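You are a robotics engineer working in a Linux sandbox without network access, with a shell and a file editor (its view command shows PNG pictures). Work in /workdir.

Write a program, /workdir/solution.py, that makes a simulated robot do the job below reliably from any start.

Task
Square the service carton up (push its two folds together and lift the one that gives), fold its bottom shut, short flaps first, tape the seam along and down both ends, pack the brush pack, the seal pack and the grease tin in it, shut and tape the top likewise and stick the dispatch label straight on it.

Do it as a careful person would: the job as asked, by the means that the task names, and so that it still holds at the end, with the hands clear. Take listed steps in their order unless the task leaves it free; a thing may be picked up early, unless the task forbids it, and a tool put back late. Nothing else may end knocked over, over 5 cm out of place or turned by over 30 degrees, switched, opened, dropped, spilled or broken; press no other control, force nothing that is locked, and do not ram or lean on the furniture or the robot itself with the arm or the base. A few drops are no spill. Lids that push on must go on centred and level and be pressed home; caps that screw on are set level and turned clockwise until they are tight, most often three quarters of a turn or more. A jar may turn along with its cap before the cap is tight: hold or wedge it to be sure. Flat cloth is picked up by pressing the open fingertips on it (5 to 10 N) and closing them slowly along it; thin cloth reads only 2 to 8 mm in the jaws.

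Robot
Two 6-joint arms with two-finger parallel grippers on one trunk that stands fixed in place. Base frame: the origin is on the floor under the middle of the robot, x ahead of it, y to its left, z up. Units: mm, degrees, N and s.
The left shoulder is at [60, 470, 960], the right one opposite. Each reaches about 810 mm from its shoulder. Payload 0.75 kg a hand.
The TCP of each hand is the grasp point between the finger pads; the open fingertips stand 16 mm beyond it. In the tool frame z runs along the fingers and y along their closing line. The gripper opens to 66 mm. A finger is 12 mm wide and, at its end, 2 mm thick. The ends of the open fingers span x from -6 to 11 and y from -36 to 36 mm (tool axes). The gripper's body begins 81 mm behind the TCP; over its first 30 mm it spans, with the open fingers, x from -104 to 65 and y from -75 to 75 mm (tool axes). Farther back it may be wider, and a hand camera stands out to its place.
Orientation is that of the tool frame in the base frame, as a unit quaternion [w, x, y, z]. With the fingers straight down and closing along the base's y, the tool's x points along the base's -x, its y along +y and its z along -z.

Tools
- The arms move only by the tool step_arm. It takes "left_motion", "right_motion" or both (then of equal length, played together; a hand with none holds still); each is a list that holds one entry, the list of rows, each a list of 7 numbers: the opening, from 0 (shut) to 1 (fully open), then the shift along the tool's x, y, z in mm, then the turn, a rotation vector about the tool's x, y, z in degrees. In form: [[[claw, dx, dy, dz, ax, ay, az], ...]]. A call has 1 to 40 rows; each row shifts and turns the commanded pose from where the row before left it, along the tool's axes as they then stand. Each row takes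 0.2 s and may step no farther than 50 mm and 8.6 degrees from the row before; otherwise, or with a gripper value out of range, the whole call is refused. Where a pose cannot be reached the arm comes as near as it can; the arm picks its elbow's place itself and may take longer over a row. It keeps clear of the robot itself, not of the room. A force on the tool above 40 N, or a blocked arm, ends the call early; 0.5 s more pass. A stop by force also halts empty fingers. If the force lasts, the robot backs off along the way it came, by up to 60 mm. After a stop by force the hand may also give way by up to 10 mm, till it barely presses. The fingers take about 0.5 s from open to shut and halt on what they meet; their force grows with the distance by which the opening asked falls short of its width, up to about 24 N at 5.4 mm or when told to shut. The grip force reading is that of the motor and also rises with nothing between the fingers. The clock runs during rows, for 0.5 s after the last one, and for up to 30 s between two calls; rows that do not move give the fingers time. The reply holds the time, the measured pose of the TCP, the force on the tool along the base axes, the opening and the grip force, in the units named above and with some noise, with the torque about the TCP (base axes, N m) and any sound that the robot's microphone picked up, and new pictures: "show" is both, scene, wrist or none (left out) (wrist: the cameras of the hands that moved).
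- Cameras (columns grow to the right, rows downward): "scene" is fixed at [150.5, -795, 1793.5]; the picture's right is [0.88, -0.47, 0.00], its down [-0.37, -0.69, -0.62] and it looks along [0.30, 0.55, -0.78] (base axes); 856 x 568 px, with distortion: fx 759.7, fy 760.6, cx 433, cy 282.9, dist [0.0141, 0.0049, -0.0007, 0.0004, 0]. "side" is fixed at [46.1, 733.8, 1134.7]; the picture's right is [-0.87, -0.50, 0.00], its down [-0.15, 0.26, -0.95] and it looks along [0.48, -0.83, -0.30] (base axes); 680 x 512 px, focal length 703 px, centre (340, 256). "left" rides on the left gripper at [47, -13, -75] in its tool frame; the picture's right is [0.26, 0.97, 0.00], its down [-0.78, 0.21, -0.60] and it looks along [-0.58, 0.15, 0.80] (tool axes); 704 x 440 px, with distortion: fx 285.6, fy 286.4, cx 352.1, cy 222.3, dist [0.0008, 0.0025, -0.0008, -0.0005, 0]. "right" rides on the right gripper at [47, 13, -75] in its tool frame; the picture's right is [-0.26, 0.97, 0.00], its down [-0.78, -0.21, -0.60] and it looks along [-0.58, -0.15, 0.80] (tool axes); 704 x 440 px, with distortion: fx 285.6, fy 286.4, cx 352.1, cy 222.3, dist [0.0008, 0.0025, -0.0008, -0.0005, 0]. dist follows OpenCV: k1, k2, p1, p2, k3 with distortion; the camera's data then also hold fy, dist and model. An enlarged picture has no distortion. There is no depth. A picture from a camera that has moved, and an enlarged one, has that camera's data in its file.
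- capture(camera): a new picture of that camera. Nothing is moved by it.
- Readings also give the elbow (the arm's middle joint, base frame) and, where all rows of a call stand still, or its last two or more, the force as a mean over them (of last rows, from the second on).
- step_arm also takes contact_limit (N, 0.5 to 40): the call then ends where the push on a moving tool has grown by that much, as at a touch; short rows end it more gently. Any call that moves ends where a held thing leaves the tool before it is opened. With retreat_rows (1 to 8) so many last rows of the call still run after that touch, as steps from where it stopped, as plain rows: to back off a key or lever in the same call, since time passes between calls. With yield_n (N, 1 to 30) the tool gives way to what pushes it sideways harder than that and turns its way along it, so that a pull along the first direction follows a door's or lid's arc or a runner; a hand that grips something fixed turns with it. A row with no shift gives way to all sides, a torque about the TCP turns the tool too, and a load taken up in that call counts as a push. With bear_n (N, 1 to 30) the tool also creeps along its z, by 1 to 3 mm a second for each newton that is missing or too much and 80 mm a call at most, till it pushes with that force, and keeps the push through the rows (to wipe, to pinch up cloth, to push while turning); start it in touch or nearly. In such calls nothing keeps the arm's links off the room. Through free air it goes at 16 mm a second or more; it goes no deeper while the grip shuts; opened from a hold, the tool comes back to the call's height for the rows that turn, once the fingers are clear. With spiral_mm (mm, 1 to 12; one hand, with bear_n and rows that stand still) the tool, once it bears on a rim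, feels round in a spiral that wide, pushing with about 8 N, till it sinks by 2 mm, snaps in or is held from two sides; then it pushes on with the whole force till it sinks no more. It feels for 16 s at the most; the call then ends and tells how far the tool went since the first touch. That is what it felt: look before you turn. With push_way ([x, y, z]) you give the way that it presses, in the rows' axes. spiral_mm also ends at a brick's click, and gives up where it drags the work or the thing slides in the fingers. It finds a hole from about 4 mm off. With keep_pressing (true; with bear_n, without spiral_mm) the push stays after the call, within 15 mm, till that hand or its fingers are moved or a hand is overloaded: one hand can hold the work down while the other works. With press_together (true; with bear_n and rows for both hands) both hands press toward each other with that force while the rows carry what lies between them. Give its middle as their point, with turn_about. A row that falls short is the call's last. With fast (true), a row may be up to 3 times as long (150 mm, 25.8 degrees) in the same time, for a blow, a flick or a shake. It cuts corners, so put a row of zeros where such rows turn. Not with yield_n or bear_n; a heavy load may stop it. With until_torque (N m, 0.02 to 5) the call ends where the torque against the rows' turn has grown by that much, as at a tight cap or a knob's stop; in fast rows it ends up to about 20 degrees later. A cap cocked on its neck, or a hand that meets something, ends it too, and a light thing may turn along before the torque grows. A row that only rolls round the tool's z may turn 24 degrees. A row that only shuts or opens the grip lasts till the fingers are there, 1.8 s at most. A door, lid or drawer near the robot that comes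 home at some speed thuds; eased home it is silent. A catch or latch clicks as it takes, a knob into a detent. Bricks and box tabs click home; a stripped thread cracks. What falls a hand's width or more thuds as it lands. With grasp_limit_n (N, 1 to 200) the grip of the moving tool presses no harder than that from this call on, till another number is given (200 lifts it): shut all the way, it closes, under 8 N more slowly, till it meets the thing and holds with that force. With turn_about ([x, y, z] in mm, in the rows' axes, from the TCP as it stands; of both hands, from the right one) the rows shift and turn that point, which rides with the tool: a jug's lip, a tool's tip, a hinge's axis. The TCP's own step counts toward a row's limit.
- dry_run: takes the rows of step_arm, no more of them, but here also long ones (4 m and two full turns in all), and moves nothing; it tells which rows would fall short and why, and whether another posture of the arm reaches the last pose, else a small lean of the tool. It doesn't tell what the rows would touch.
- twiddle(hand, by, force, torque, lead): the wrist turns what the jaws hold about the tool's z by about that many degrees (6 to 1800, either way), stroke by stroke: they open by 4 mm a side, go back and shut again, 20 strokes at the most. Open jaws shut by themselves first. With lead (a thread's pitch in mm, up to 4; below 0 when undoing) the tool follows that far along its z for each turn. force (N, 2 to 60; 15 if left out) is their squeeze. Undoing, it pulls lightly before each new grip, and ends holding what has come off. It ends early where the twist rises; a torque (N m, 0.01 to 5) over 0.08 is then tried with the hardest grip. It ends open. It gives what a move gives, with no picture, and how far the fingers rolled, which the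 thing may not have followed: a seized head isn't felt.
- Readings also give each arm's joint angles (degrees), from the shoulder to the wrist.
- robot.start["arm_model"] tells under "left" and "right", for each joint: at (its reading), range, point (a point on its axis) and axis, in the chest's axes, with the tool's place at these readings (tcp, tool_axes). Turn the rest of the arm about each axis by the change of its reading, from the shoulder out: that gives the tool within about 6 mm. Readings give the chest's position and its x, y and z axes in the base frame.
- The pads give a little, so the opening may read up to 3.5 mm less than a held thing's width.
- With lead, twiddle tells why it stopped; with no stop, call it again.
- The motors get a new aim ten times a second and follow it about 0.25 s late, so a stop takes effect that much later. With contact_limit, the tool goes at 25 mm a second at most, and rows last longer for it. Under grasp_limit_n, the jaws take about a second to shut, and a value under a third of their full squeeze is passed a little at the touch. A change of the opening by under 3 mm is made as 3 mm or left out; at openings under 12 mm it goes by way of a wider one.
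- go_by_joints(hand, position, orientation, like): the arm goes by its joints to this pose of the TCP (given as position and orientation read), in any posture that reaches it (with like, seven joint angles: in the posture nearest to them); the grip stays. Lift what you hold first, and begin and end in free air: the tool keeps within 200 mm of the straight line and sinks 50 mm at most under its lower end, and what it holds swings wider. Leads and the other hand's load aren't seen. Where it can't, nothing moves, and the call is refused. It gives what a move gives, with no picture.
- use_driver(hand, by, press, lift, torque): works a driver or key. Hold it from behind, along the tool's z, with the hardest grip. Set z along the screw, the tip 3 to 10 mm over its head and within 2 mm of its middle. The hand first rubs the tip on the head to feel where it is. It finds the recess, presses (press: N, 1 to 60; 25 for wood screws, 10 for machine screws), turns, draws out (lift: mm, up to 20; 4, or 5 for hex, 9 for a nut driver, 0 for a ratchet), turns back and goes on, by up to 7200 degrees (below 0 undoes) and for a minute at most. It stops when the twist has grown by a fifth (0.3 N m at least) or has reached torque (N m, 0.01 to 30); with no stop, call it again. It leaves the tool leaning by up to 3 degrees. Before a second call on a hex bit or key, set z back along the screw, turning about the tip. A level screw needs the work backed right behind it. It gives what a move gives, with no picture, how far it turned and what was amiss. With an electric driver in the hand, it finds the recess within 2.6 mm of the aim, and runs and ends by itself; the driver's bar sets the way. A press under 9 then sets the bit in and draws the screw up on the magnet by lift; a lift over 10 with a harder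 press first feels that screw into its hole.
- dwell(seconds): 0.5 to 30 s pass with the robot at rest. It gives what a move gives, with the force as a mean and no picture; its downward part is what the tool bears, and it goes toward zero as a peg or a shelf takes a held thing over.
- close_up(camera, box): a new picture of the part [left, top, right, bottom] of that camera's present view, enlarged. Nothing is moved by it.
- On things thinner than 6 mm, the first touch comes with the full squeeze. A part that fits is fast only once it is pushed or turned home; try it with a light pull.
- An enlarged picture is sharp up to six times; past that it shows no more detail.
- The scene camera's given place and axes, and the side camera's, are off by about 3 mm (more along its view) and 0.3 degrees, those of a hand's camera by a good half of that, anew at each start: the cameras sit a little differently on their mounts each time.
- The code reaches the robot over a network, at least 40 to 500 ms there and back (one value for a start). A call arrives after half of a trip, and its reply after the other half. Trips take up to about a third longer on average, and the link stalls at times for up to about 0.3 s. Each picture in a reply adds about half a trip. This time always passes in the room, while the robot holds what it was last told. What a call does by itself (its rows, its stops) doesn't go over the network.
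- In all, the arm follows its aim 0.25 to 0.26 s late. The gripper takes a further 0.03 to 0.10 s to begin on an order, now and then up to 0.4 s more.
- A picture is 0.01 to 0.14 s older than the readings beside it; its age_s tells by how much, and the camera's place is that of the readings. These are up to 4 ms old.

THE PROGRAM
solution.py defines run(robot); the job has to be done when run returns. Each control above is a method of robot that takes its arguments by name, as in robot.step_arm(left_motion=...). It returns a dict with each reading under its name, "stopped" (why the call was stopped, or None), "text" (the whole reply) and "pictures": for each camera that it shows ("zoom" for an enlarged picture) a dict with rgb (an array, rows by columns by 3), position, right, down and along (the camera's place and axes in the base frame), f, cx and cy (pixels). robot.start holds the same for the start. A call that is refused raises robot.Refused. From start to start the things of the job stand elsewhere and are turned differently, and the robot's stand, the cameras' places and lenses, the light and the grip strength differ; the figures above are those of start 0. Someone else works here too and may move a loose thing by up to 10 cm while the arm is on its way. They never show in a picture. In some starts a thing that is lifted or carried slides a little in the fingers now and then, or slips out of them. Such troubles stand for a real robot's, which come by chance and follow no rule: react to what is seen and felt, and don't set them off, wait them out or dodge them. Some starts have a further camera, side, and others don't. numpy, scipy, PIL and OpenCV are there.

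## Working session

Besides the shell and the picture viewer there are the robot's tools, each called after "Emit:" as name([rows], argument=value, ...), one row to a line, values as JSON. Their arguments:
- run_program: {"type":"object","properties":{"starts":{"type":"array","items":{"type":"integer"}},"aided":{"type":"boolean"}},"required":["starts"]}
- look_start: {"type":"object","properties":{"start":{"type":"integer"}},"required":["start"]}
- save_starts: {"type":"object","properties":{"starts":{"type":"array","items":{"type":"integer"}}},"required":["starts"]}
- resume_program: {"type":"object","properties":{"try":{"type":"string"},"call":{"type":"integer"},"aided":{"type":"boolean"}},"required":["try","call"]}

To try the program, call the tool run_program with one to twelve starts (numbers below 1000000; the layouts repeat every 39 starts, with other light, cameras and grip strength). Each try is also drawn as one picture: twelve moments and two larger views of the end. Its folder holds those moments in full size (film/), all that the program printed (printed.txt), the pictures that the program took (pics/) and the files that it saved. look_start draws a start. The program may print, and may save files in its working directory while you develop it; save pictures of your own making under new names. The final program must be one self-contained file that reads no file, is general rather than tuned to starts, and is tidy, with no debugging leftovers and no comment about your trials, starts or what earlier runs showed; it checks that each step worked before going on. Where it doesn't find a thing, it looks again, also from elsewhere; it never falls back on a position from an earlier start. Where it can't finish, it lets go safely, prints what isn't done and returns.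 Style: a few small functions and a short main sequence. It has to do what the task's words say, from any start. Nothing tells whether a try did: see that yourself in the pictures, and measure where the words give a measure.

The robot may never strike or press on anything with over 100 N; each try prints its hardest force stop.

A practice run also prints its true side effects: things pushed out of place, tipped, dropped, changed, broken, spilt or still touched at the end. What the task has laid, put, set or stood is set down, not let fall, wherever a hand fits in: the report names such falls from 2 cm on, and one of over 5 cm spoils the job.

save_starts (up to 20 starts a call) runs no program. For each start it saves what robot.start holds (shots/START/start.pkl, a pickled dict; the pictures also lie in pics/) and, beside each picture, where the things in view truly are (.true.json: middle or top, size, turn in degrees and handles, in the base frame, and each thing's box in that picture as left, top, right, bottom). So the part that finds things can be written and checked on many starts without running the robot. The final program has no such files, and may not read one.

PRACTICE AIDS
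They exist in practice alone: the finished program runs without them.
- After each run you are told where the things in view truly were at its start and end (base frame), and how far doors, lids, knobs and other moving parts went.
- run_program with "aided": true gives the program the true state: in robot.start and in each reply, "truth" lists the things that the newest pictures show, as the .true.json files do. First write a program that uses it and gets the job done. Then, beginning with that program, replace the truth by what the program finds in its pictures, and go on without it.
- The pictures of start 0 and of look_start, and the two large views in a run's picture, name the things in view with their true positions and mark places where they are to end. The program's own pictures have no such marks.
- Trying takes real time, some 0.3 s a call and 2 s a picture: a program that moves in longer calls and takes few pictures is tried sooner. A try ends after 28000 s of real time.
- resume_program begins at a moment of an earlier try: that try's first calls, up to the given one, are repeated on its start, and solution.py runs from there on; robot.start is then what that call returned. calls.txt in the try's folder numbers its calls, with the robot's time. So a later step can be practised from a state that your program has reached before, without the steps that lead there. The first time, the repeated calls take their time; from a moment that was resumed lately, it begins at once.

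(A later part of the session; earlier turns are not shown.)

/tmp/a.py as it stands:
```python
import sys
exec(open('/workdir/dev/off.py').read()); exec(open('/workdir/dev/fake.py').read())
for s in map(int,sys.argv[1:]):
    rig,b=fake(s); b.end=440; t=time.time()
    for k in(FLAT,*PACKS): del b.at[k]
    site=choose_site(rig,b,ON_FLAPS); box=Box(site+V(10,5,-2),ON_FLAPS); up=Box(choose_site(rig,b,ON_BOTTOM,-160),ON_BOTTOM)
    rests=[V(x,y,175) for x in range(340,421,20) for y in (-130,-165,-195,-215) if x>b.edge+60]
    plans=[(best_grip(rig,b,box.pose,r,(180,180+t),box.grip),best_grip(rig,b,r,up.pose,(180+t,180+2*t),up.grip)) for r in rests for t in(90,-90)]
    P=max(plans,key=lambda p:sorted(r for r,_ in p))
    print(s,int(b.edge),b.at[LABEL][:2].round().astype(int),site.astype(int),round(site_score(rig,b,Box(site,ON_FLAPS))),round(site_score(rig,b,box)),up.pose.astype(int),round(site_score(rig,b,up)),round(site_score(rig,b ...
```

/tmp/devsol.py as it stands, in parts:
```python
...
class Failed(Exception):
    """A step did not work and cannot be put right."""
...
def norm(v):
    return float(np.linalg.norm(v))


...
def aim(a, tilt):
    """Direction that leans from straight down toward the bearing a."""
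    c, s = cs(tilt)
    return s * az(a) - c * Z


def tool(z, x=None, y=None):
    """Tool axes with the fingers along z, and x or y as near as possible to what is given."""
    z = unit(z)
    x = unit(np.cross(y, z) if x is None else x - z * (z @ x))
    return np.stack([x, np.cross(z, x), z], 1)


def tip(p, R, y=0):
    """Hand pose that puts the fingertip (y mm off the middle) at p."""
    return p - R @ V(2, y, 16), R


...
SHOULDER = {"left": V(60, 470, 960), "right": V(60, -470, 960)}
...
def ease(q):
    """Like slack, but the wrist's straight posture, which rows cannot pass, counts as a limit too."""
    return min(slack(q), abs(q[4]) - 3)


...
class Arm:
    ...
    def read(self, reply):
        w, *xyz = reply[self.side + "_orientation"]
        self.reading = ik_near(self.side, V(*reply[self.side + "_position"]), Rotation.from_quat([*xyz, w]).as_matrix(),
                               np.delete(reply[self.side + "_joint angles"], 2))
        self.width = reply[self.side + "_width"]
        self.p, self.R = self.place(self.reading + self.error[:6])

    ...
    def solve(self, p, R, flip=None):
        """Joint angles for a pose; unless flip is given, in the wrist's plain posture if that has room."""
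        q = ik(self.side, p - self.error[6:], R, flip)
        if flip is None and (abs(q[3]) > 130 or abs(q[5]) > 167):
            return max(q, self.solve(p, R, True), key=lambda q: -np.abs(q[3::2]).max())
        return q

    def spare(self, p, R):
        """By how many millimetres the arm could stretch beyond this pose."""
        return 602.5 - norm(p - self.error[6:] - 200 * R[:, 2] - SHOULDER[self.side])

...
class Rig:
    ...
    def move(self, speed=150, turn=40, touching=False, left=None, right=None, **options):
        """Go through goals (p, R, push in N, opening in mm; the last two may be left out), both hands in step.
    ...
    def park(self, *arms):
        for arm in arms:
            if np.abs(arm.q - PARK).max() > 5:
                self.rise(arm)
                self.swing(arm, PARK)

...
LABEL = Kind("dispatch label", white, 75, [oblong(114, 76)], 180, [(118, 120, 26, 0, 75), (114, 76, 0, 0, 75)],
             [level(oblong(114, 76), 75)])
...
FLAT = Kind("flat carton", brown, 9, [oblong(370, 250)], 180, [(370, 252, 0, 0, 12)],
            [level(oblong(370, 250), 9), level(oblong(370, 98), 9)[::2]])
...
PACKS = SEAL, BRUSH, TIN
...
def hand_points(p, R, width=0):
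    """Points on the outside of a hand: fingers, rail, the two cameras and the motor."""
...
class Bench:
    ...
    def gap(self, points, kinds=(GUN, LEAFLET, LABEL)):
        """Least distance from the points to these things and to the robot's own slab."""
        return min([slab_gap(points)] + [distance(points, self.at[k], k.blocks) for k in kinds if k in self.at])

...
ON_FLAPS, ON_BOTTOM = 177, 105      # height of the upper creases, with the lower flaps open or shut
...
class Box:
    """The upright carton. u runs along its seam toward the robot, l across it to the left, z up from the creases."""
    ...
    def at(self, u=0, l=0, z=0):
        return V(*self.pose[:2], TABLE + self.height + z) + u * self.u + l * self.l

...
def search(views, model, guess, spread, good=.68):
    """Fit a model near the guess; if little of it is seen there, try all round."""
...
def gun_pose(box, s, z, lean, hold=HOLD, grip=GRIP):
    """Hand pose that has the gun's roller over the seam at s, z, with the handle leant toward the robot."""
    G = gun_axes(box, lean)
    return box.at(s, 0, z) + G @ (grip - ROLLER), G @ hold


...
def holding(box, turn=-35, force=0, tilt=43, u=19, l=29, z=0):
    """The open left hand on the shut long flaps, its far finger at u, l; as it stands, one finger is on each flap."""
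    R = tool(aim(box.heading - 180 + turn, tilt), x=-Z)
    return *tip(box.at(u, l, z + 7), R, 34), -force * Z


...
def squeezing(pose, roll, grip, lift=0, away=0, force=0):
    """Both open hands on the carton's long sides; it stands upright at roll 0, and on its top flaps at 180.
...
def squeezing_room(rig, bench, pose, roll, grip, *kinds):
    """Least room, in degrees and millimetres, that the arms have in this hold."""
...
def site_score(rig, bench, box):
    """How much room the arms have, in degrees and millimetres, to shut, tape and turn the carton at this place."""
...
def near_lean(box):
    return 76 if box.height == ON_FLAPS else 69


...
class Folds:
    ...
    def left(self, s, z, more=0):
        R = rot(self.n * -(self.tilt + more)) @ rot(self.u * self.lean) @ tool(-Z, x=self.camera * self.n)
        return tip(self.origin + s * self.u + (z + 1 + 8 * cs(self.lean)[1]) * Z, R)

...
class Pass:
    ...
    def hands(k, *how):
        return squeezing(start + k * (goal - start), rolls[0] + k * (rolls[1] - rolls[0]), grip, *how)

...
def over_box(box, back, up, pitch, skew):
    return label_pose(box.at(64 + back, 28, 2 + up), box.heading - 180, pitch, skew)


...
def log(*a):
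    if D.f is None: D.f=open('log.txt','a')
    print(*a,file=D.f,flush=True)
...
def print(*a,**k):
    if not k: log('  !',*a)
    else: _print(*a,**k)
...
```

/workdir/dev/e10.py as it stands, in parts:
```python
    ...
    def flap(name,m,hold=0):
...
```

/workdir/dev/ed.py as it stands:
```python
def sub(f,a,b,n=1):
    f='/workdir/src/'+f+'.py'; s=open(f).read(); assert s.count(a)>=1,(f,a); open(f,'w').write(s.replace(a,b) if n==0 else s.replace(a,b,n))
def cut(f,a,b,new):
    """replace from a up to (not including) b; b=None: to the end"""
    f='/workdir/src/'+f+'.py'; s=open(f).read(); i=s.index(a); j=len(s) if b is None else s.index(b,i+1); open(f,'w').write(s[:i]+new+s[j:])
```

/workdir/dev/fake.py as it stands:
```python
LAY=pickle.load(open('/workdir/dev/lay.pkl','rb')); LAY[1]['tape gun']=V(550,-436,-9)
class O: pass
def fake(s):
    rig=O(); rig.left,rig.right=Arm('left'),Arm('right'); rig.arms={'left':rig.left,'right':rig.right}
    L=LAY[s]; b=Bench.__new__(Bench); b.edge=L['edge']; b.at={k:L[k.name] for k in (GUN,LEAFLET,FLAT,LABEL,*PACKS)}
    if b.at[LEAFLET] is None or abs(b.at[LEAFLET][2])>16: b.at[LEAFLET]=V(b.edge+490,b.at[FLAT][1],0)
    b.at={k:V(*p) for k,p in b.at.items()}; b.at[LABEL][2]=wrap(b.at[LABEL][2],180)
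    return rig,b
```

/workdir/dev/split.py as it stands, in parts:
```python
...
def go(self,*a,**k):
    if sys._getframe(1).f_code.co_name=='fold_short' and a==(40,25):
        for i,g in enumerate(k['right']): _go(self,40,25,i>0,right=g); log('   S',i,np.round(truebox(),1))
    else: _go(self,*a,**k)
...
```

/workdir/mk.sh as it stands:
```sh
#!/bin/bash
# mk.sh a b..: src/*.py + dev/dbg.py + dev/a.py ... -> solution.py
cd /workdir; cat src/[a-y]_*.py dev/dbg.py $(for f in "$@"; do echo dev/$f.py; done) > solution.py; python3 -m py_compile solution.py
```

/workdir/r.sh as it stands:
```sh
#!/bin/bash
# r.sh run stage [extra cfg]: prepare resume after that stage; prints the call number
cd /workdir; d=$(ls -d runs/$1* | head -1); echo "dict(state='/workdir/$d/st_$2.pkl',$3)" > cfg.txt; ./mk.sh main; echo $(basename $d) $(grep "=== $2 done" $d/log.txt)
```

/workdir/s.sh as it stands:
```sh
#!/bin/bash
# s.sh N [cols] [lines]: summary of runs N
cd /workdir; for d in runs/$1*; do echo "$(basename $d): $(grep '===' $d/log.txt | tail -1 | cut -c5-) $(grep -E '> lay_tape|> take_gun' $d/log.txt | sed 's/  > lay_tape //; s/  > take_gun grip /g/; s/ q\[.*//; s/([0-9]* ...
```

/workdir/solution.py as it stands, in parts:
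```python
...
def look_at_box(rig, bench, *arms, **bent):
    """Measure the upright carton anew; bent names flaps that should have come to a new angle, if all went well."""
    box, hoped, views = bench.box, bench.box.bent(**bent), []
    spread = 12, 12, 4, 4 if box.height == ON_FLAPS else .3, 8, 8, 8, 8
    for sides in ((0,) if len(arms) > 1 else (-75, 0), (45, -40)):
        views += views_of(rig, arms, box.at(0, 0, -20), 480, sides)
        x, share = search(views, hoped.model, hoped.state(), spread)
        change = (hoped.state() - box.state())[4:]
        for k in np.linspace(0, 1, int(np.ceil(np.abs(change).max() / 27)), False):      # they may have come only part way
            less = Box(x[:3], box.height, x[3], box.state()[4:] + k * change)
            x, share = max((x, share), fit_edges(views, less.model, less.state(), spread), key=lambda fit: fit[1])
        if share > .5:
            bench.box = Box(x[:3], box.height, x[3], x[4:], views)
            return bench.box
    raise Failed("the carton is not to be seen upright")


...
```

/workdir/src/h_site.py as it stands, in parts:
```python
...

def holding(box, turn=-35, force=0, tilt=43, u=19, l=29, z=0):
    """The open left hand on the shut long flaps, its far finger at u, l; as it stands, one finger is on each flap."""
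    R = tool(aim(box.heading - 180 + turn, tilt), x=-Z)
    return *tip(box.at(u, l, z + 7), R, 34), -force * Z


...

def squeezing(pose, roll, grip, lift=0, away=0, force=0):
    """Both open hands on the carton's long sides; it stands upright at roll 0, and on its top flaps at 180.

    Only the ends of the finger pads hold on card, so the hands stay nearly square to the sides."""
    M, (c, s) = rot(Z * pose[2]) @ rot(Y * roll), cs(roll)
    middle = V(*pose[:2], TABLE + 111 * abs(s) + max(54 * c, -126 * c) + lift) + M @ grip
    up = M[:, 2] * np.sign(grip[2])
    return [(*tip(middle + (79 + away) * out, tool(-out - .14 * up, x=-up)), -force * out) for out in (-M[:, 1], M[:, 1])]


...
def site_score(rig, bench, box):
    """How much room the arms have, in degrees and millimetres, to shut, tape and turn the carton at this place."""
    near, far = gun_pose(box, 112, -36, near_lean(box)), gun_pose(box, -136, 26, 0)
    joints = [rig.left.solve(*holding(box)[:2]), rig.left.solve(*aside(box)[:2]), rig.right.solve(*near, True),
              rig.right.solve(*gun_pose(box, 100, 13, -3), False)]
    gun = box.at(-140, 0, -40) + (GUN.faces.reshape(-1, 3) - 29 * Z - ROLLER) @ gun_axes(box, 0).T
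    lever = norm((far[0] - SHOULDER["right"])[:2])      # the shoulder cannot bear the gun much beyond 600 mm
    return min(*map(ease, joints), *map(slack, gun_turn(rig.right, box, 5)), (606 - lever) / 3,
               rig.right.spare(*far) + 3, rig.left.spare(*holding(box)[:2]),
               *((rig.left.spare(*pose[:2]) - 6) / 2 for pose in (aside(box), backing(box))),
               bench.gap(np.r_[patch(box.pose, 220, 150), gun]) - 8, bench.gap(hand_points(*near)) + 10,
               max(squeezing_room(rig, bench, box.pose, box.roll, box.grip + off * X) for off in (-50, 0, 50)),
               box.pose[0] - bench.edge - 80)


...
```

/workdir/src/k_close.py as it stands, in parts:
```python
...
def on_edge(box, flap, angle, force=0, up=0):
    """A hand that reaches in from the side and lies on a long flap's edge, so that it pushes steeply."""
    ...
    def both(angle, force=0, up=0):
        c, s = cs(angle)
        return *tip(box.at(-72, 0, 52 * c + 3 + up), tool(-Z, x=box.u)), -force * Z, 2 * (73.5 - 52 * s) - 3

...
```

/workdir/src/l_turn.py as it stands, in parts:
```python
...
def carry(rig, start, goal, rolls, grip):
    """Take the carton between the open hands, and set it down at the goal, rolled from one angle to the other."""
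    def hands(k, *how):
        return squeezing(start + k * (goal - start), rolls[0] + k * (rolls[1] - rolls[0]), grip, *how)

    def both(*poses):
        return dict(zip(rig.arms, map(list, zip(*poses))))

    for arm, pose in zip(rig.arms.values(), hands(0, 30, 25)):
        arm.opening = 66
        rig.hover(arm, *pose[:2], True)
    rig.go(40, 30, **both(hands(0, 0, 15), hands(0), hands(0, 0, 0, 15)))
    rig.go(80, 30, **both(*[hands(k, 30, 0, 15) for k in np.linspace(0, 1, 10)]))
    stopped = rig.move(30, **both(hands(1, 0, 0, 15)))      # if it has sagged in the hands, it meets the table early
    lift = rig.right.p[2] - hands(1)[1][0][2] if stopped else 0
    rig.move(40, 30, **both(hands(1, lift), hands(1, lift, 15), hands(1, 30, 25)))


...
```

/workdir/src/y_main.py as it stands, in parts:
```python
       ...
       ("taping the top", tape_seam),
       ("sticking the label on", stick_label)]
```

```bash
cd /workdir && cat > /tmp/c.py <<'E'
exec(open('/workdir/dev/off.py').read()); exec(open('/workdir/dev/fake.py').read())
rig,b=fake(23); b.end=440
for k in (FLAT,*PACKS): del b.at[k]
print(b.at[LABEL],LABEL.blocks)
def info(arm,P):
    q=arm.solve(*P[:2]); return f"{arm.spare(*P[:2]):.0f}/{ease(q):.0f}/{b.gap(hand_points(*P[:2],66)):.0f}"
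for pose in ((398,-214,161),(372,-225,163),(350,-220,163),(400,-175,169),(420,-165,167)):
    box=Box(pose,ON_BOTTOM,90,(87,52,87,-25)); L=rig.left
    near, far = gun_pose(box, 112, -36, near_lean(box)), gun_pose(box, -136, 26, 0)
    print(pose,round(norm(box.pose[:2]-SHOULDER['left'][:2])),'score',round(site_score(rig,b,box)),'lever',round(norm((far[0] - SHOULDER["right"])[:2])),'sq',round(max(squeezing_room(rig, b, box.pose, box.roll, box.grip + off * X) for off in (-50, 0, 50))))
    print('  hold',[info(L,holding(box,tilt=t)) for t in (43,52,60)],'aside',[info(L,holding(box,-80,0,t,-20,62,0)) for t in (45,53,60)],'back',[info(L,holding(box,-90,0,t,-34,82,-25)) for t in (45,53,60)],'edge',[info(L,on_edge(box,'left',a)) for a in (-25,83)],'label',info(L,over_box(box,0,10,33,-25)))
E
python3 /tmp/c.py; grep -c . runs/105_start230/calls.txt; grep -n -i "go_by\|refus" runs/105_start230/calls.txt | awk '{printf "%s@%d ",$1,$2}'
```

```text
[446.  27.  -8.] [(118, 120, 26, 0, 75), (114, 76, 0, 0, 75)]
(398, -214, 161) 763 score -16 lever 542 sq -16
  hold ['7/7/101', '31/13/91', '48/12/80'] aside ['-1/-1/56', '14/7/44', '24/9/35'] back ['-19/-11/25', '-9/-11/10', '-3/-9/-1'] edge ['67/21/66', '11/1/80'] label 75/16/62
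(372, -225, 163) 762 score -5 lever 518 sq -2
  hold ['3/4/78', '26/12/66', '43/14/59'] aside ['10/8/64', '26/11/53', '37/12/40'] back ['-4/-11/29', '7/2/18', '15/3/11'] edge ['84/25/68', '19/4/84'] label 68/14/36
(350, -220, 163) 748 score 3 lever 499 sq 3
  hold ['14/10/59', '37/15/49', '54/16/38'] aside ['26/14/63', '43/16/52', '54/16/39'] back ['14/7/32', '25/9/23', '33/9/10'] edge ['101/28/73', '35/9/64'] label 79/19/22
(400, -175, 169) 729 score -30 lever 575 sq -30
  hold ['32/16/95', '55/19/83', '71/19/77'] aside ['48/20/50', '64/21/35', '76/21/23'] back ['36/14/25', '48/15/10', '55/14/-2'] edge ['124/32/66', '56/13/48'] label 95/24/51
(420, -165, 167) 730 score -32 lever 594 sq -32
  hold ['36/17/82', '60/19/72', '77/14/64'] aside ['38/17/50', '54/19/35', '64/19/23'] back ['22/10/25', '33/11/10', '40/10/-2'] edge ['109/29/66', '48/12/34'] label 103/21/63
870
267:267@929 279:279@954 302:302@1001 311:311@1024 316:316@1039 326:326@1064 350:350@1134 355:355@1149 378:378@1236 385:385@1257 736:736@2367 748:748@2392 771:771@2438 780:780@2461 786:786@2477 796:796@2503 827:827@2581 849:849@2637 
```

View /workdir/runs/105_start230/film.png

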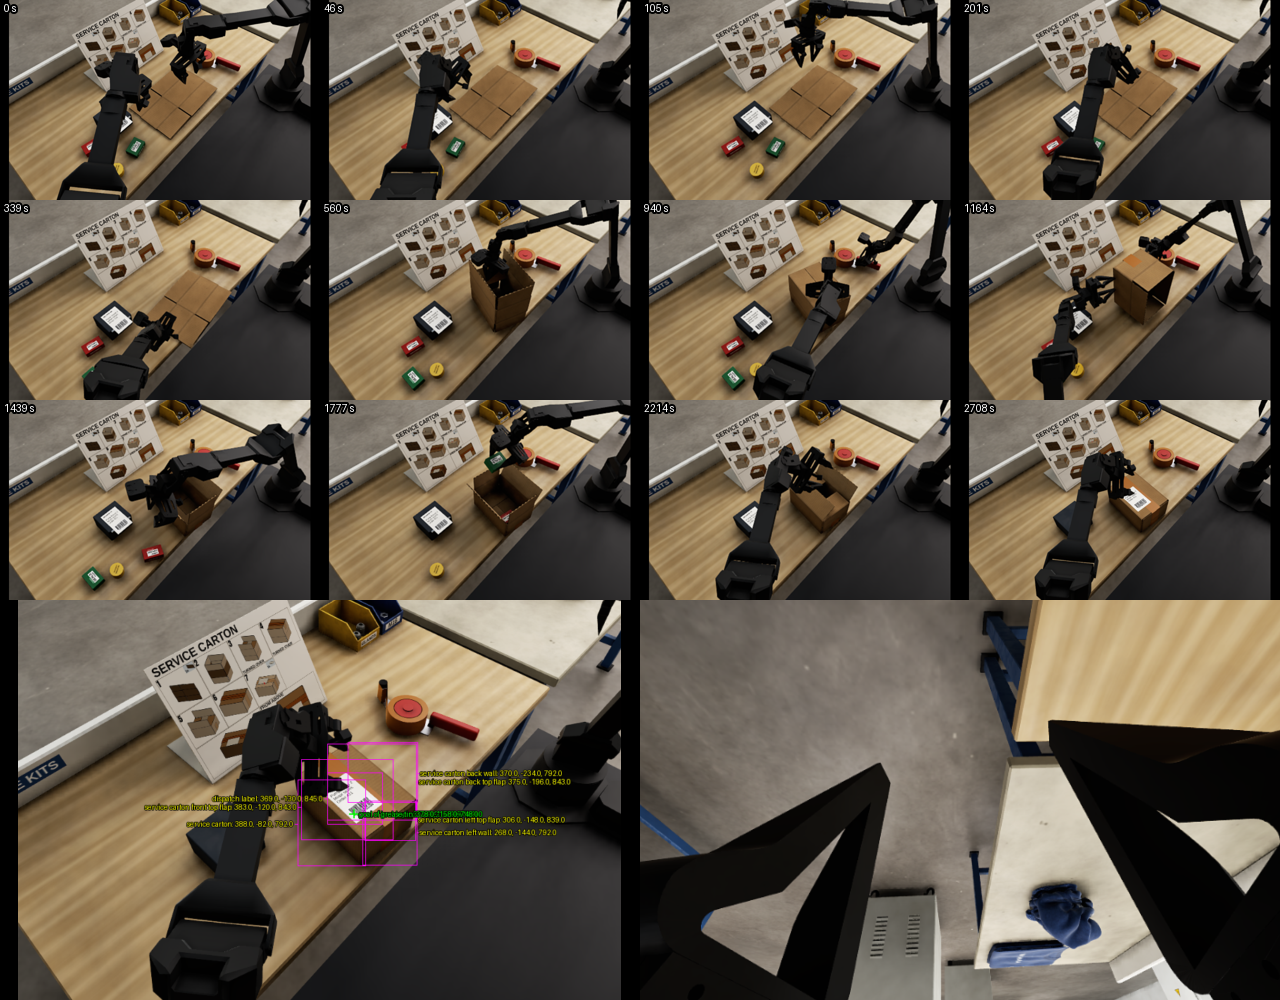

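```bash
cd /workdir && awk '{if($1!=p+1) print "missing",p+1,$2; p=$1}' runs/105_start230/calls.txt; sed -n '338,392p' runs/105_start230/calls.txt | awk '{printf "%s:%s:%s ", $1,int($2),substr($4,1,4)} END{print ""}'; sed -n '790,870p' runs/105_start230/calls.txt | awk '{printf "%s:%s:%s ", $1,int($2),substr($4,1,4)} END{print ""}'; grep -l "no way there" runs/*/printed.txt runs/*/log.txt
```

```text
338:1099:capt 339:1105:step 340:1105:clos 341:1114:step 342:1115:dwel 343:1115:capt 344:1123:step 345:1123:clos 346:1124:step 347:1126:dwel 348:1126:capt 349:1133:step 350:1134:go_b 351:1139:step 352:1141:step 353:1142:step 354:1147:step 355:1149:go_b 356:1154:step 357:1156:step 358:1159:step 359:1164:step 360:1166:step 361:1168:step 362:1171:step 363:1180:step 364:1187:step 365:1190:step 366:1191:step 367:1193:step 368:1202:step 369:1207:step 370:1211:step 371:1214:step 372:1218:step 373:1220:step 374:1223:step 375:1226:step 376:1229:step 377:1235:step 378:1236:go_b 379:1242:step 380:1243:dwel 381:1243:capt 382:1251:step 383:1251:clos 384:1256:step 385:1257:go_b 386:1262:step 387:1263:dwel 388:1263:capt 389:1264:step 390:1273:step 391:1279:step 392:1281:step 
790:2490:step 791:2494:step 792:2496:step 793:2497:step 794:2500:step 795:2501:step 796:2503:go_b 797:2508:step 798:2510:dwel 799:2510:capt 800:2518:step 801:2518:clos 802:2527:step 803:2528:step 804:2530:dwel 805:2530:capt 806:2536:step 807:2537:dwel 808:2537:capt 809:2543:step 810:2543:clos 811:2551:step 812:2552:dwel 813:2553:capt 814:2554:step 815:2562:step 816:2562:clos 817:2563:step 818:2564:dwel 819:2564:capt 820:2566:step 821:2566:clos 822:2571:step 823:2572:dwel 824:2572:capt 825:2574:step 826:2580:step 827:2581:go_b 828:2584:step 829:2587:step 830:2588:step 831:2589:dwel 832:2590:capt 833:2590:clos 834:2592:step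 835:2593:step 836:2596:step 837:2601:step 838:2605:step 839:2606:step 840:2609:step 841:2618:step 842:2619:step 843:2622:step 844:2625:step 845:2627:step 846:2630:step 847:2633:step 848:2636:step 849:2637:go_b 850:2645:step 851:2647:step 852:2650:step 853:2652:step 854:2655:step 855:2657:step 856:2661:step 857:2663:step 858:2666:step 859:2668:step 860:2671:step 861:2679:step 862:2684:step 863:2685:dwel 864:2685:capt 865:2693:step 866:2693:clos 867:2702:step 868:2706:step 869:2707:dwel 870:2708:capt 
runs/051_start1/printed.txt
runs/105_start230/printed.txt
runs/092_start0/log.txt
```

```bash
cd /workdir && cat > /tmp/e.py <<'E'
exec(open('/workdir/dev/ed.py').read())
cut('h_site','def holding(','def squeezing(','''def stretch(box):
    """How far the left wrist has to go from its shoulder to work at the carton's left side."""
    return norm((box.at(0, 220) - SHOULDER["left"])[:2])


def by_stretch(box, usual, far):
    """The left arm gets to a carton that is far off only with its hand lying flatter and held nearer."""
    return np.interp(stretch(box), (575, 610), (usual, far))


def holding(box, turn=-35, force=0, tilts=(43, 50), u=19, l=29, z=0):
    """The open left hand on the shut long flaps, its far finger at u, l; as it stands, one finger is on each flap."""
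    R = tool(aim(box.heading - 180 + turn, by_stretch(box, *tilts)), x=-Z)
    return *tip(box.at(u, l, z + 7), R, 34), -force * Z


def aside(box, force=0, z=0):
    """The left hand on the left long flap alone, out of the tape gun's way."""
    return holding(box, -80, force, (45, 57), -20, 62, z)


def backing(box, away=0):
    """The open left hand against the carton's left wall."""
    return holding(box, -90, 0, (60 if box.height == ON_FLAPS else 45, 60), by_stretch(box, -34, -14), 82 + away, away - 25)


''')
sub('h_site','''rig.left.spare(*holding(box)[:2]),
               *((rig.left.spare(*pose[:2]) - 6) / 2 for pose in (aside(box), backing(box))),
''','''rig.left.spare(*holding(box)[:2]), (606 - stretch(box)) / 2,
''')
sub('l_turn','''    rig.go(40, 30, **both(hands(0, 0, 15), hands(0), hands(0, 0, 0, 15)))
    rig.go(80, 30, **both(*[hands(k, 30, 0, 15) for k in np.linspace(0, 1, 10)]))
    stopped = rig.move(30, **both(hands(1, 0, 0, 15)))      # if it has sagged in the hands, it meets the table early
''','''    for force in (15, 10, 5):       # the arms' errors may add so much to the squeeze that it stops them
        if not rig.move(40, 30, **both(hands(0, 0, 15), hands(0), hands(0, 0, 0, force))):
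            break
    else:
        raise Failed("the hands cannot close on the carton")
    rig.go(80, 30, **both(*[hands(k, 30, 0, force) for k in np.linspace(0, 1, 10)]))
    stopped = rig.move(30, **both(hands(1, 0, 0, force)))       # if it has sagged in the hands, it meets the table early
''')
sub('y_main','''("sticking the label on", stick_label)]''','''("sticking the label on", stick_label),
       ("drawing the hands back", lambda rig, bench: rig.park(rig.left, rig.right))]''')
E
python3 /tmp/e.py; grep -n "holding(" src/*.py | cut -c1-150; ./mk.sh main; python3 /tmp/a.py 5 11 17 23 29 35 19 6 2 33 0
cat > /tmp/c.py <<'E'
exec(open('/workdir/dev/off.py').read()); exec(open('/workdir/dev/fake.py').read())
rig,b=fake(23); b.end=440
for k in (FLAT,*PACKS): del b.at[k]
def info(arm,P):
    q=arm.solve(*P[:2]); return f"{arm.spare(*P[:2]):.0f}/{ease(q):.0f}/{b.gap(hand_points(*P[:2],66)):.0f}"
for h in (ON_BOTTOM,ON_FLAPS):
  for pose in ((398,-214,161),(372,-225,163),(350,-220,163),(420,-165,167),(440,-172,149),(411,-163,159)):
    box=Box(pose,h,90,(87,52,87,-25)); L=rig.left
    print(h,pose,round(stretch(box)),'hold',info(L,holding(box)),'aside',info(L,aside(box)),info(L,aside(box,z=30)),'back',info(L,backing(box)),info(L,backing(box,15)),'edge',[info(L,on_edge(box,'left',a)) for a in (-25,83)])
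E
python3 /tmp/c.py
```

```text
src/h_site.py:33:def holding(box, turn=-35, force=0, tilts=(43, 50), u=19, l=29, z=0):
src/h_site.py:41:    return holding(box, -80, force, (45, 57), -20, 62, z)
src/h_site.py:46:    return holding(box, -90, 0, (60 if box.height == ON_FLAPS else 45, 60), by_stretch(box, -34, -14), 82 + away, away - 25)
src/h_site.py:72:    joints = [rig.left.solve(*holding(box)[:2]), rig.left.solve(*aside(box)[:2]), rig.right.solve(*near, True),
src/h_site.py:77:               rig.right.spare(*far) + 3, rig.left.spare(*holding(box)[:2]), (606 - stretch(box)) / 2,
src/k_close.py:85:    rig.hover(rig.left, *holding(box, z=15)[:2])
src/k_close.py:86:    rig.go(30, left=[holding(box), holding(box, force=20)])
src/k_tape.py:102:        rig.go(80, left=[holding(box), holding(box, z=30), aside(box, z=30), aside(box, z=12)])
5 304 [521  95] [ 400 -160  163] 12 7 [ 400 -160  163] 12 6 rest [ 400 -130] 270 [(10, 0), (6, 50)] 2s
11 304 [540 100] [ 400 -160  163] 12 7 [ 400 -160  163] 12 6 rest [ 400 -130] 270 [(10, 0), (7, 25)] 2s
17 252 [490 100] [ 360 -175  169] 22 19 [ 350 -160  169] 15 13 rest [ 400 -165] 90 [(6, -50), (13, 0)] 2s
23 244 [446  27] [ 350 -175  169] 23 21 [ 330 -205  169] 6 -5 rest [ 400 -215] 90 [(0, -50), (6, 0)] 2s
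29 252 [547 -13] [ 360 -175  169] 22 19 [ 350 -160  169] 15 14 rest [ 340 -130] 270 [(6, 50), (13, 0)] 2s
35 248 [490 100] [ 350 -160  169] 22 20 [ 350 -160  169] 15 13 rest [ 400 -165] 90 [(6, -50), (13, 0)] 2s
19 252 [436  -9] [ 360 -175  169] 22 19 [ 370 -205  174] 1 -8 rest [ 340 -165] 270 [(6, 50), (1, 50)] 2s
6 208 [443 -51] [ 340 -205  163] 11 10 [ 370 -190  169] -1 -1 rest [ 380 -195] 270 [(3, 25), (-1, 50)] 2s
2 204 [506  -1] [ 350 -175  169] 23 21 [ 330 -160  174] 16 9 rest [ 400 -165] 90 [(6, -50), (13, 0)] 2s
33 292 [490   0] [ 390 -160  163] 15 10 [ 380 -160  174] 8 1 rest [ 400 -165] 270 [(6, 0), (6, 50)] 2s
0 292 [540 150] [ 390 -160  163] 15 10 [ 390 -175  169] 13 7 rest [ 400 -130] 270 [(12, 0), (9, 25)] 2s
105 (398, -214, 161) 628 hold 26/12/93 aside 20/8/38 18/11/64 back 15/3/-2 22/7/13 edge ['67/21/66', '11/1/80']
105 (372, -225, 163) 614 hold 21/11/69 aside 33/12/46 32/15/70 back 32/8/10 40/12/14 edge ['84/25/68', '19/4/84']
105 (350, -220, 163) 596 hold 26/13/54 aside 42/16/52 39/18/77 back 37/12/20 45/15/24 edge ['101/28/73', '35/9/64']
105 (420, -165, 167) 587 hold 43/18/79 aside 46/18/42 44/20/72 back 35/12/16 42/16/31 edge ['109/29/66', '48/12/34']
105 (440, -172, 149) 670 hold 53/16/46 aside -21/-11/28 -22/-11/58 back -40/-11/-2 -38/-11/13 edge ['8/4/66', '-13/-12/20']
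105 (411, -163, 159) 606 hold 68/15/71 aside 41/15/31 39/17/61 back 29/8/1 35/11/16 edge ['83/25/66', '39/10/31']
177 (398, -214, 161) 628 hold 18/17/136 aside 14/13/104 9/12/133 back 13/9/70 18/13/85 edge ['58/27/138', '10/7/119']
177 (372, -225, 163) 614 hold 13/15/117 aside 27/18/108 22/19/136 back 30/15/73 37/18/85 edge ['75/31/139', '19/11/129']
177 (350, -220, 163) 596 hold 16/17/110 aside 34/21/115 28/22/144 back 42/18/73 48/21/85 edge ['93/35/142', '34/16/116']
177 (420, -165, 167) 587 hold 33/23/140 aside 37/23/114 31/24/144 back 44/19/70 49/22/85 edge ['100/36/138', '48/19/95']
177 (440, -172, 149) 670 hold 44/25/115 aside -27/-11/100 -31/-11/130 back -42/-11/70 -41/-11/85 edge ['0/2/138', '-13/-11/88']
177 (411, -163, 159) 606 hold 59/24/129 aside 34/20/103 29/22/133 back 29/15/70 32/17/85 edge ['75/31/138', '38/17/94']
```

```bash
cd /workdir && ./r.sh 106 shorts2
```

```text
106_start218 === shorts2 done call=590 t=1992
```

Emit:
resume_program(try="106_start218", call=590, aided=true)

```text
start 218: the program ran to its end; ended at 2695 s after 211 calls; force stops 0; side effects: none; picture: runs/111_start218/film.png
truly, at the start (base frame, mm): service carton middle [436.0, -185.0, 742.0], turned -99.0 degrees; brush pack middle [357.0, 152.0, 755.0], turned 13.0 degrees; service carton inside top [392.0, -178.0, 818.0], turned -99.0 degrees; seal pack middle [336.0, 295.0, 753.0], turned 58.0 degrees; grease tin middle [555.0, 202.0, 757.0], turned 141.0 degrees; dispatch label middle [446.0, 27.0, 815.0], turned -98.0 degrees; label feeder middle [472.0, 23.0, 777.0], turned -98.0 degrees; service carton left bottom flap middle [358.0, -136.0, 748.0], turned to 0.0 degrees (shut 90.0, open 0.0); service carton front bottom flap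 middle [349.0, -170.0, 742.0], turned to 0.0 degrees (shut 90.0, open 0.0); service carton left wall middle [442.0, -150.0, 748.0], turned to 2.0 degrees (shut 90.0, open 0.0); service carton back bottom flap middle [325.0, -318.0, 751.0], turned to 0.0 degrees (shut 90.0, open 0.0); service carton left top flap middle [526.0, -164.0, 748.0], turned to 0.0 degrees (shut 90.0, open 0.0); service carton back wall middle [412.0, -333.0, 751.0], turned to 178.0 degrees (shut 90.0, open 0.0); service carton front top flap middle [524.0, -199.0, 742.0], turned to 0.0 degrees (shut 90.0, open 0.0); service carton right bottom flap middle [323.0, -354.0, 744.0], turned to -0.0 degrees (shut 90.0, open 0.0); service carton right wall middle [407.0, -368.0, 744.0], turned to 2.0 degrees (shut 90.0, open 0.0)
truly, at the end (base frame, mm): service carton middle [421.0, -154.0, 792.0], turned -17.0 degrees; dispatch label middle [398.0, -199.0, 845.0], turned -108.0 degrees; service carton front top flap middle [409.0, -190.0, 843.0], turned to 90.3 degrees (shut 90.0, open 0.0); service carton left top flap middle [329.0, -205.0, 839.0], turned to 90.0 degrees (shut 90.0, open 0.0); service carton back top flap middle [388.0, -265.0, 843.0], turned to 90.1 degrees (shut 90.0, open 0.0); service carton left wall middle [292.0, -194.0, 792.0], turned to 89.0 degrees (shut 90.0, open 0.0); service carton right top flap middle [469.0, -250.0, 839.0], turned to 90.0 degrees (shut 90.0, open 0.0); service carton back wall middle [377.0, -301.0, 792.0], turned to 91.0 degrees (shut 90.0, open 0.0); service carton right wall middle [506.0, -261.0, 792.0], turned to 89.0 degrees (shut 90.0, open 0.0); label feeder middle [470.0, 26.0, 777.0], turned -100.0 degrees; service carton right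 bottom flap middle [469.0, -250.0, 745.0], turned to 89.7 degrees (shut 90.0, open 0.0)
truly, parts that move: service carton left bottom flap turns from 90 (shut) to 0 (open) degrees: 0 at the start, 0 to 89.9 on the way, 89.7 at the end; service carton front bottom flap turns from 90 (shut) to 0 (open) degrees: 0 at the start, 0 to 90 on the way, 90 at the end; service carton left wall turns from 90 (shut) to 0 (open) degrees: 2 at the start, 2 to 89 on the way, 89 at the end; service carton back bottom flap turns from 90 (shut) to 0 (open) degrees: 0 at the start, 0 to 90 on the way, 90 at the end; service carton left top flap turns from 90 (shut) to 0 (open) degrees: 0 at the start, 0 to 136.8 on the way, 90 at the end; service carton back wall turns from 90 (shut) to 0 (open) degrees: 178 at the start, 91 to 178 on the way, 91 at the end; service carton front top flap turns from 90 (shut) to 0 (open) degrees: 0 at the start, -23.5 to 90.3 on the way, 90.3 at the end; service carton right bottom flap turns from 90 (shut) to 0 (open) degrees: -0 at the start, -0 to 89.7 on the way, 89.7 at the end
```

```bash
cd /workdir; ./s.sh 111 200 8; grep -E "search|label|sight|STOP" runs/111*/log.txt | sed -E 's/  */ /g' | cut -c1-170 | tail -20
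```

```text
111_start218: label done call=797 t=2690 g30.9 T |r|rrr|rr|rr|r|r|rsnap  
 ! a move was stopped: out of reach
#764 lay_label:1807 L[ 332 -165 949] e[1 0 0] F[-3 8 2] w0.0 lab[ 379 -196 925]y-108t30 
#765 lay_label:1807 L[ 330 -166 947] e[-1 -1 -2] F[ 2 -6 -1] w0.0 lab[ 377 -196 923]y-109t31 
#766 lay_label:1808 L[ 348 -168 865] e[4 1 3] F[-4 9 2] w0.0 lab[ 400 -199 856]y-108t3 
#768 lay_label:1810 R[ 386 -202 1044] e[ 1 -2 -6] F[-7 -4 -3] w0.0 lab[ 400 -200 856]y-108t2 c[420, -154, 792] y-17 t90 W89 B90,.,.,. T90,90,90,90
#769 lay_label:1810 R[ 385 -198 892] e[ 0 1 -1] F[2 0 3] w0.0 lab[ 400 -200 856]y-108t2 
#770 lay_label:1811 R[ 387 -201 861] e[ 2 -2 -1] F[ 1 2 18] w0.0 lab[ 400 -200 855]y-108t0 c[421, -154, 792] y-17 t90 W89 B90,.,.,. T90,90,90,90
#772 lay_label:1813 L[ 301 -155 871] e[-4 2 -7] F[ 4 -10 -4] w8.2 lab[ 398 -199 847]y-108t0 
#778 lay_label:1815 R[ 388 -202 889] e[ 3 -2 -3] F[ 0 0 -6] w0.0 lab[ 398 -199 845]y-108t0 
#779 press_label:1820 R[ 362 -192 862] e[-2 1 -1] F[ 2 0 11] w0.0 lab[ 398 -199 845]y-108t0 
#780 press_label:1821 R[ 363 -192 888] e[0 1 1] F[ 0 1 -6] w0.0 lab[ 398 -199 845]y-108t0 
#781 press_label:1820 R[ 344 -189 862] e[-2 -1 -1] F[ 4 -2 14] w0.0 lab[ 398 -199 845]y-108t0 
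#782 press_label:1821 R[ 344 -187 887] e[-2 1 0] F[ 0 0 -5] w0.0 lab[ 398 -199 845]y-108t0 
#783 press_label:1820 R[ 411 -211 861] e[ 0 -3 -1] F[ 2 0 10] w0.0 lab[ 398 -199 845]y-108t0 
#784 press_label:1821 R[ 414 -211 887] e[ 2 -3 0] F[ 0 0 -4] w0.0 lab[ 398 -199 845]y-108t0 
#785 press_label:1820 R[ 437 -215 861] e[-1 0 -2] F[ 6 2 15] w0.0 lab[ 398 -199 845]y-108t0 
#786 press_label:1821 R[ 438 -217 886] e[ 0 -1 -1] F[ 1 0 -4] w0.0 lab[ 398 -199 845]y-108t0 
 > search [ 392. -227. 163. 92. 83. 78. 99. 78.] share 0.56 true [ 399. -227.5 163. ] c[421, -154, 792] y-17 t90 W89 B90,.,.,. T90,90,90,90 
 > Kind.find label [ 392.9 -196.7 -18. ] true None 
=== label done call=797 t=2690
 > label [398.0, -199.0, 845.0] -108.0 box [ 399. -227.5 163. ]
```

```bash
cd /workdir && grep -E -B5 -A3 "^  !" runs/111*/log.txt | sed -E 's/  */ /g' | cut -c1-200; grep -E "search" runs/111*/log.txt | sed -E 's/  */ /g' | cut -c1-120
```

```text
#597 crease_long:1416 R[ 372 -271 829] e[-2 -2 -5] F[1 0 3] w63.4 c[411, -160, 792] y-17 t90 W89 B90,.,.,. T108,97,-23,-25
#598 crease_long:1421 L[ 355 -110 928] e[2 1 6] F[ 2 -2 2] w39.9 c[411, -160, 792] y-17 t90 W89 B90,.,.,. T108,98,-23,-25
#599 arc:1409 L[ 333 -189 912] e[ 4 1 -1] F[-5 8 10] w39.9 c[411, -161, 792] y-17 t90 W89 B90,.,.,. T109,98,40,-25
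#600 crease_long:1424 R[ 376 -270 990] e[ 3 -2 -1] F[ 1 0 -4] w40.1 c[411, -161, 792] y-17 t90 W89 B90,.,.,. T87,85,41,-25
#601 arc:1409 L[ 323 -210 863] e[ 1 3 -5] F[ 4 -4 5] w39.9 STOP (row 13: joint 2 at its end (1 is at the shoulder); short by 5.0 mm and 0.0 degrees) c[410, -156, 792] y-18 t90 W89 B90,.,.,. T89,89,84,
 ! a move was stopped: out of reach; trying again
#603 back_off:1852 R[ 376 -271 1010] e[ 0 0 -2] F[ 1 2 -5] w55.0 c[410, -156, 792] y-18 t90 W89 B90,.,.,. T90,89,86,-25
#606 back_off:1852 L[ 321 -198 855] e[ -5 2 -20] F[ 7 -14 -1] w55.0 c[413, -146, 792] y-19 t90 W89 B90,.,.,. T90,90,90,-25
#607 let_go:1862 L[ 323 -190 1033] e[ 6 2 -16] F[ 1 -2 -3] w55.0 c[413, -145, 792] y-20 t90 W89 B90,.,.,. T88,86,50,-25
 > search [ 384. -214. 161. 91. 84. -18. 84. -28.] share 0.57 true [ 388.5 -218. 160. ] c[413, -145, 792] y-20 t90 W89 B
 > search [ 383. -218. 162. 91. 83. 53. 85. -29.] share 0.63 true [ 387. -222. 162.] c[410, -149, 792] y-18 t90 W89 B90,
 > search [ 382. -223. 162. 91. 81. 50. 88. 52.] share 0.57 true [ 386.5 -223. 162. ] c[409, -150, 792] y-18 t90 W89 B90
 > search [ 391. -226. 163. 91. 85. 83. 88. 83.] share 0.52 true [ 398.5 -227. 163. ] c[420, -153, 792] y-17 t90 W89 B90
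 > search [ 392. -227. 163. 92. 83. 78. 99. 78.] share 0.56 true [ 399. -227.5 163. ] c[421, -154, 792] y-17 t90 W89 B90
```

```bash
cd /workdir && cat > /tmp/f.py <<'E'
import glob,re,numpy as np
R=[]
for f in sorted(glob.glob('/workdir/runs/*/log.txt')):
    if int(f.split('/')[3][:3])<96: continue
    for l in open(f):
        m=re.search(r'> search \[([^\]]*)\] share ([\d.]+) true \[([^\]]*)\]',l)
        if m:
            x=np.array(m[1].split(),float); t=np.array(m[3].split(),float)
            if len(x)==8: R.append((float(m[2]),f.split('/')[3],round(float(np.linalg.norm(x[:2]-t[:2]))),round(x[2]-t[2]),x[4:].astype(int).tolist()))
R.sort(); print(len(R))
for r in R[:14]: print(r)
print(sorted([(r[2],r[0],r[1]) for r in R])[-6:])
E
python3 /tmp/f.py
```

```text
327
(0.52, '111_start218', 8, 0, [85, 83, 88, 83])
(0.53, '106_start218', 6, 1, [82, 88, 85, 77])
(0.56, '111_start218', 7, 0, [83, 78, 99, 78])
(0.57, '111_start218', 4, 0, [81, 50, 88, 52])
(0.57, '111_start218', 6, 1, [84, -18, 84, -28])
(0.59, '102_start132', 59, 85, [81, 84, 79, 83])
(0.61, '097_start53', 7, 1, [69, 67, 81, 75])
(0.63, '097_start53', 7, 1, [72, 66, 83, 75])
(0.63, '106_start218', 6, 2, [82, 52, 85, 51])
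(0.63, '111_start218', 6, 0, [83, 53, 85, -29])
(0.65, '096_start6', 4, 0, [96, 73, 86, 60])
(0.65, '097_start53', 7, -1, [75, 77, 81, 78])
(0.65, '097_start53', 7, 0, [73, 64, 81, 86])
(0.65, '097_start53', 7, 1, [71, 65, 82, 74])
[(8, 0.72, '097_start73'), (8, 0.8, '097_start73'), (8, 0.81, '097_start5'), (14, 0.75, '097_start49'), (41, 0.65, '102_start132'), (59, 0.59, '102_start132')]
```

```bash
cd /workdir && cat > /tmp/e.py <<'E'
exec(open('/workdir/dev/ed.py').read())
sub('g_carton','''    for sides in ((0,) if len(arms) > 1 else (-75, 0), (45, -40)):
''','''    for sides, enough in (((0,) if len(arms) > 1 else (-75, 0), .5), ((45, -40), .4)):
''')
sub('g_carton','if share > .5:','if share > enough:')
E
python3 /tmp/e.py; cat src/[a-z]_*.py > solution.py; python3 -m py_compile solution.py; cp solution.py bak/final_112.py
```

```text
(no output)
```

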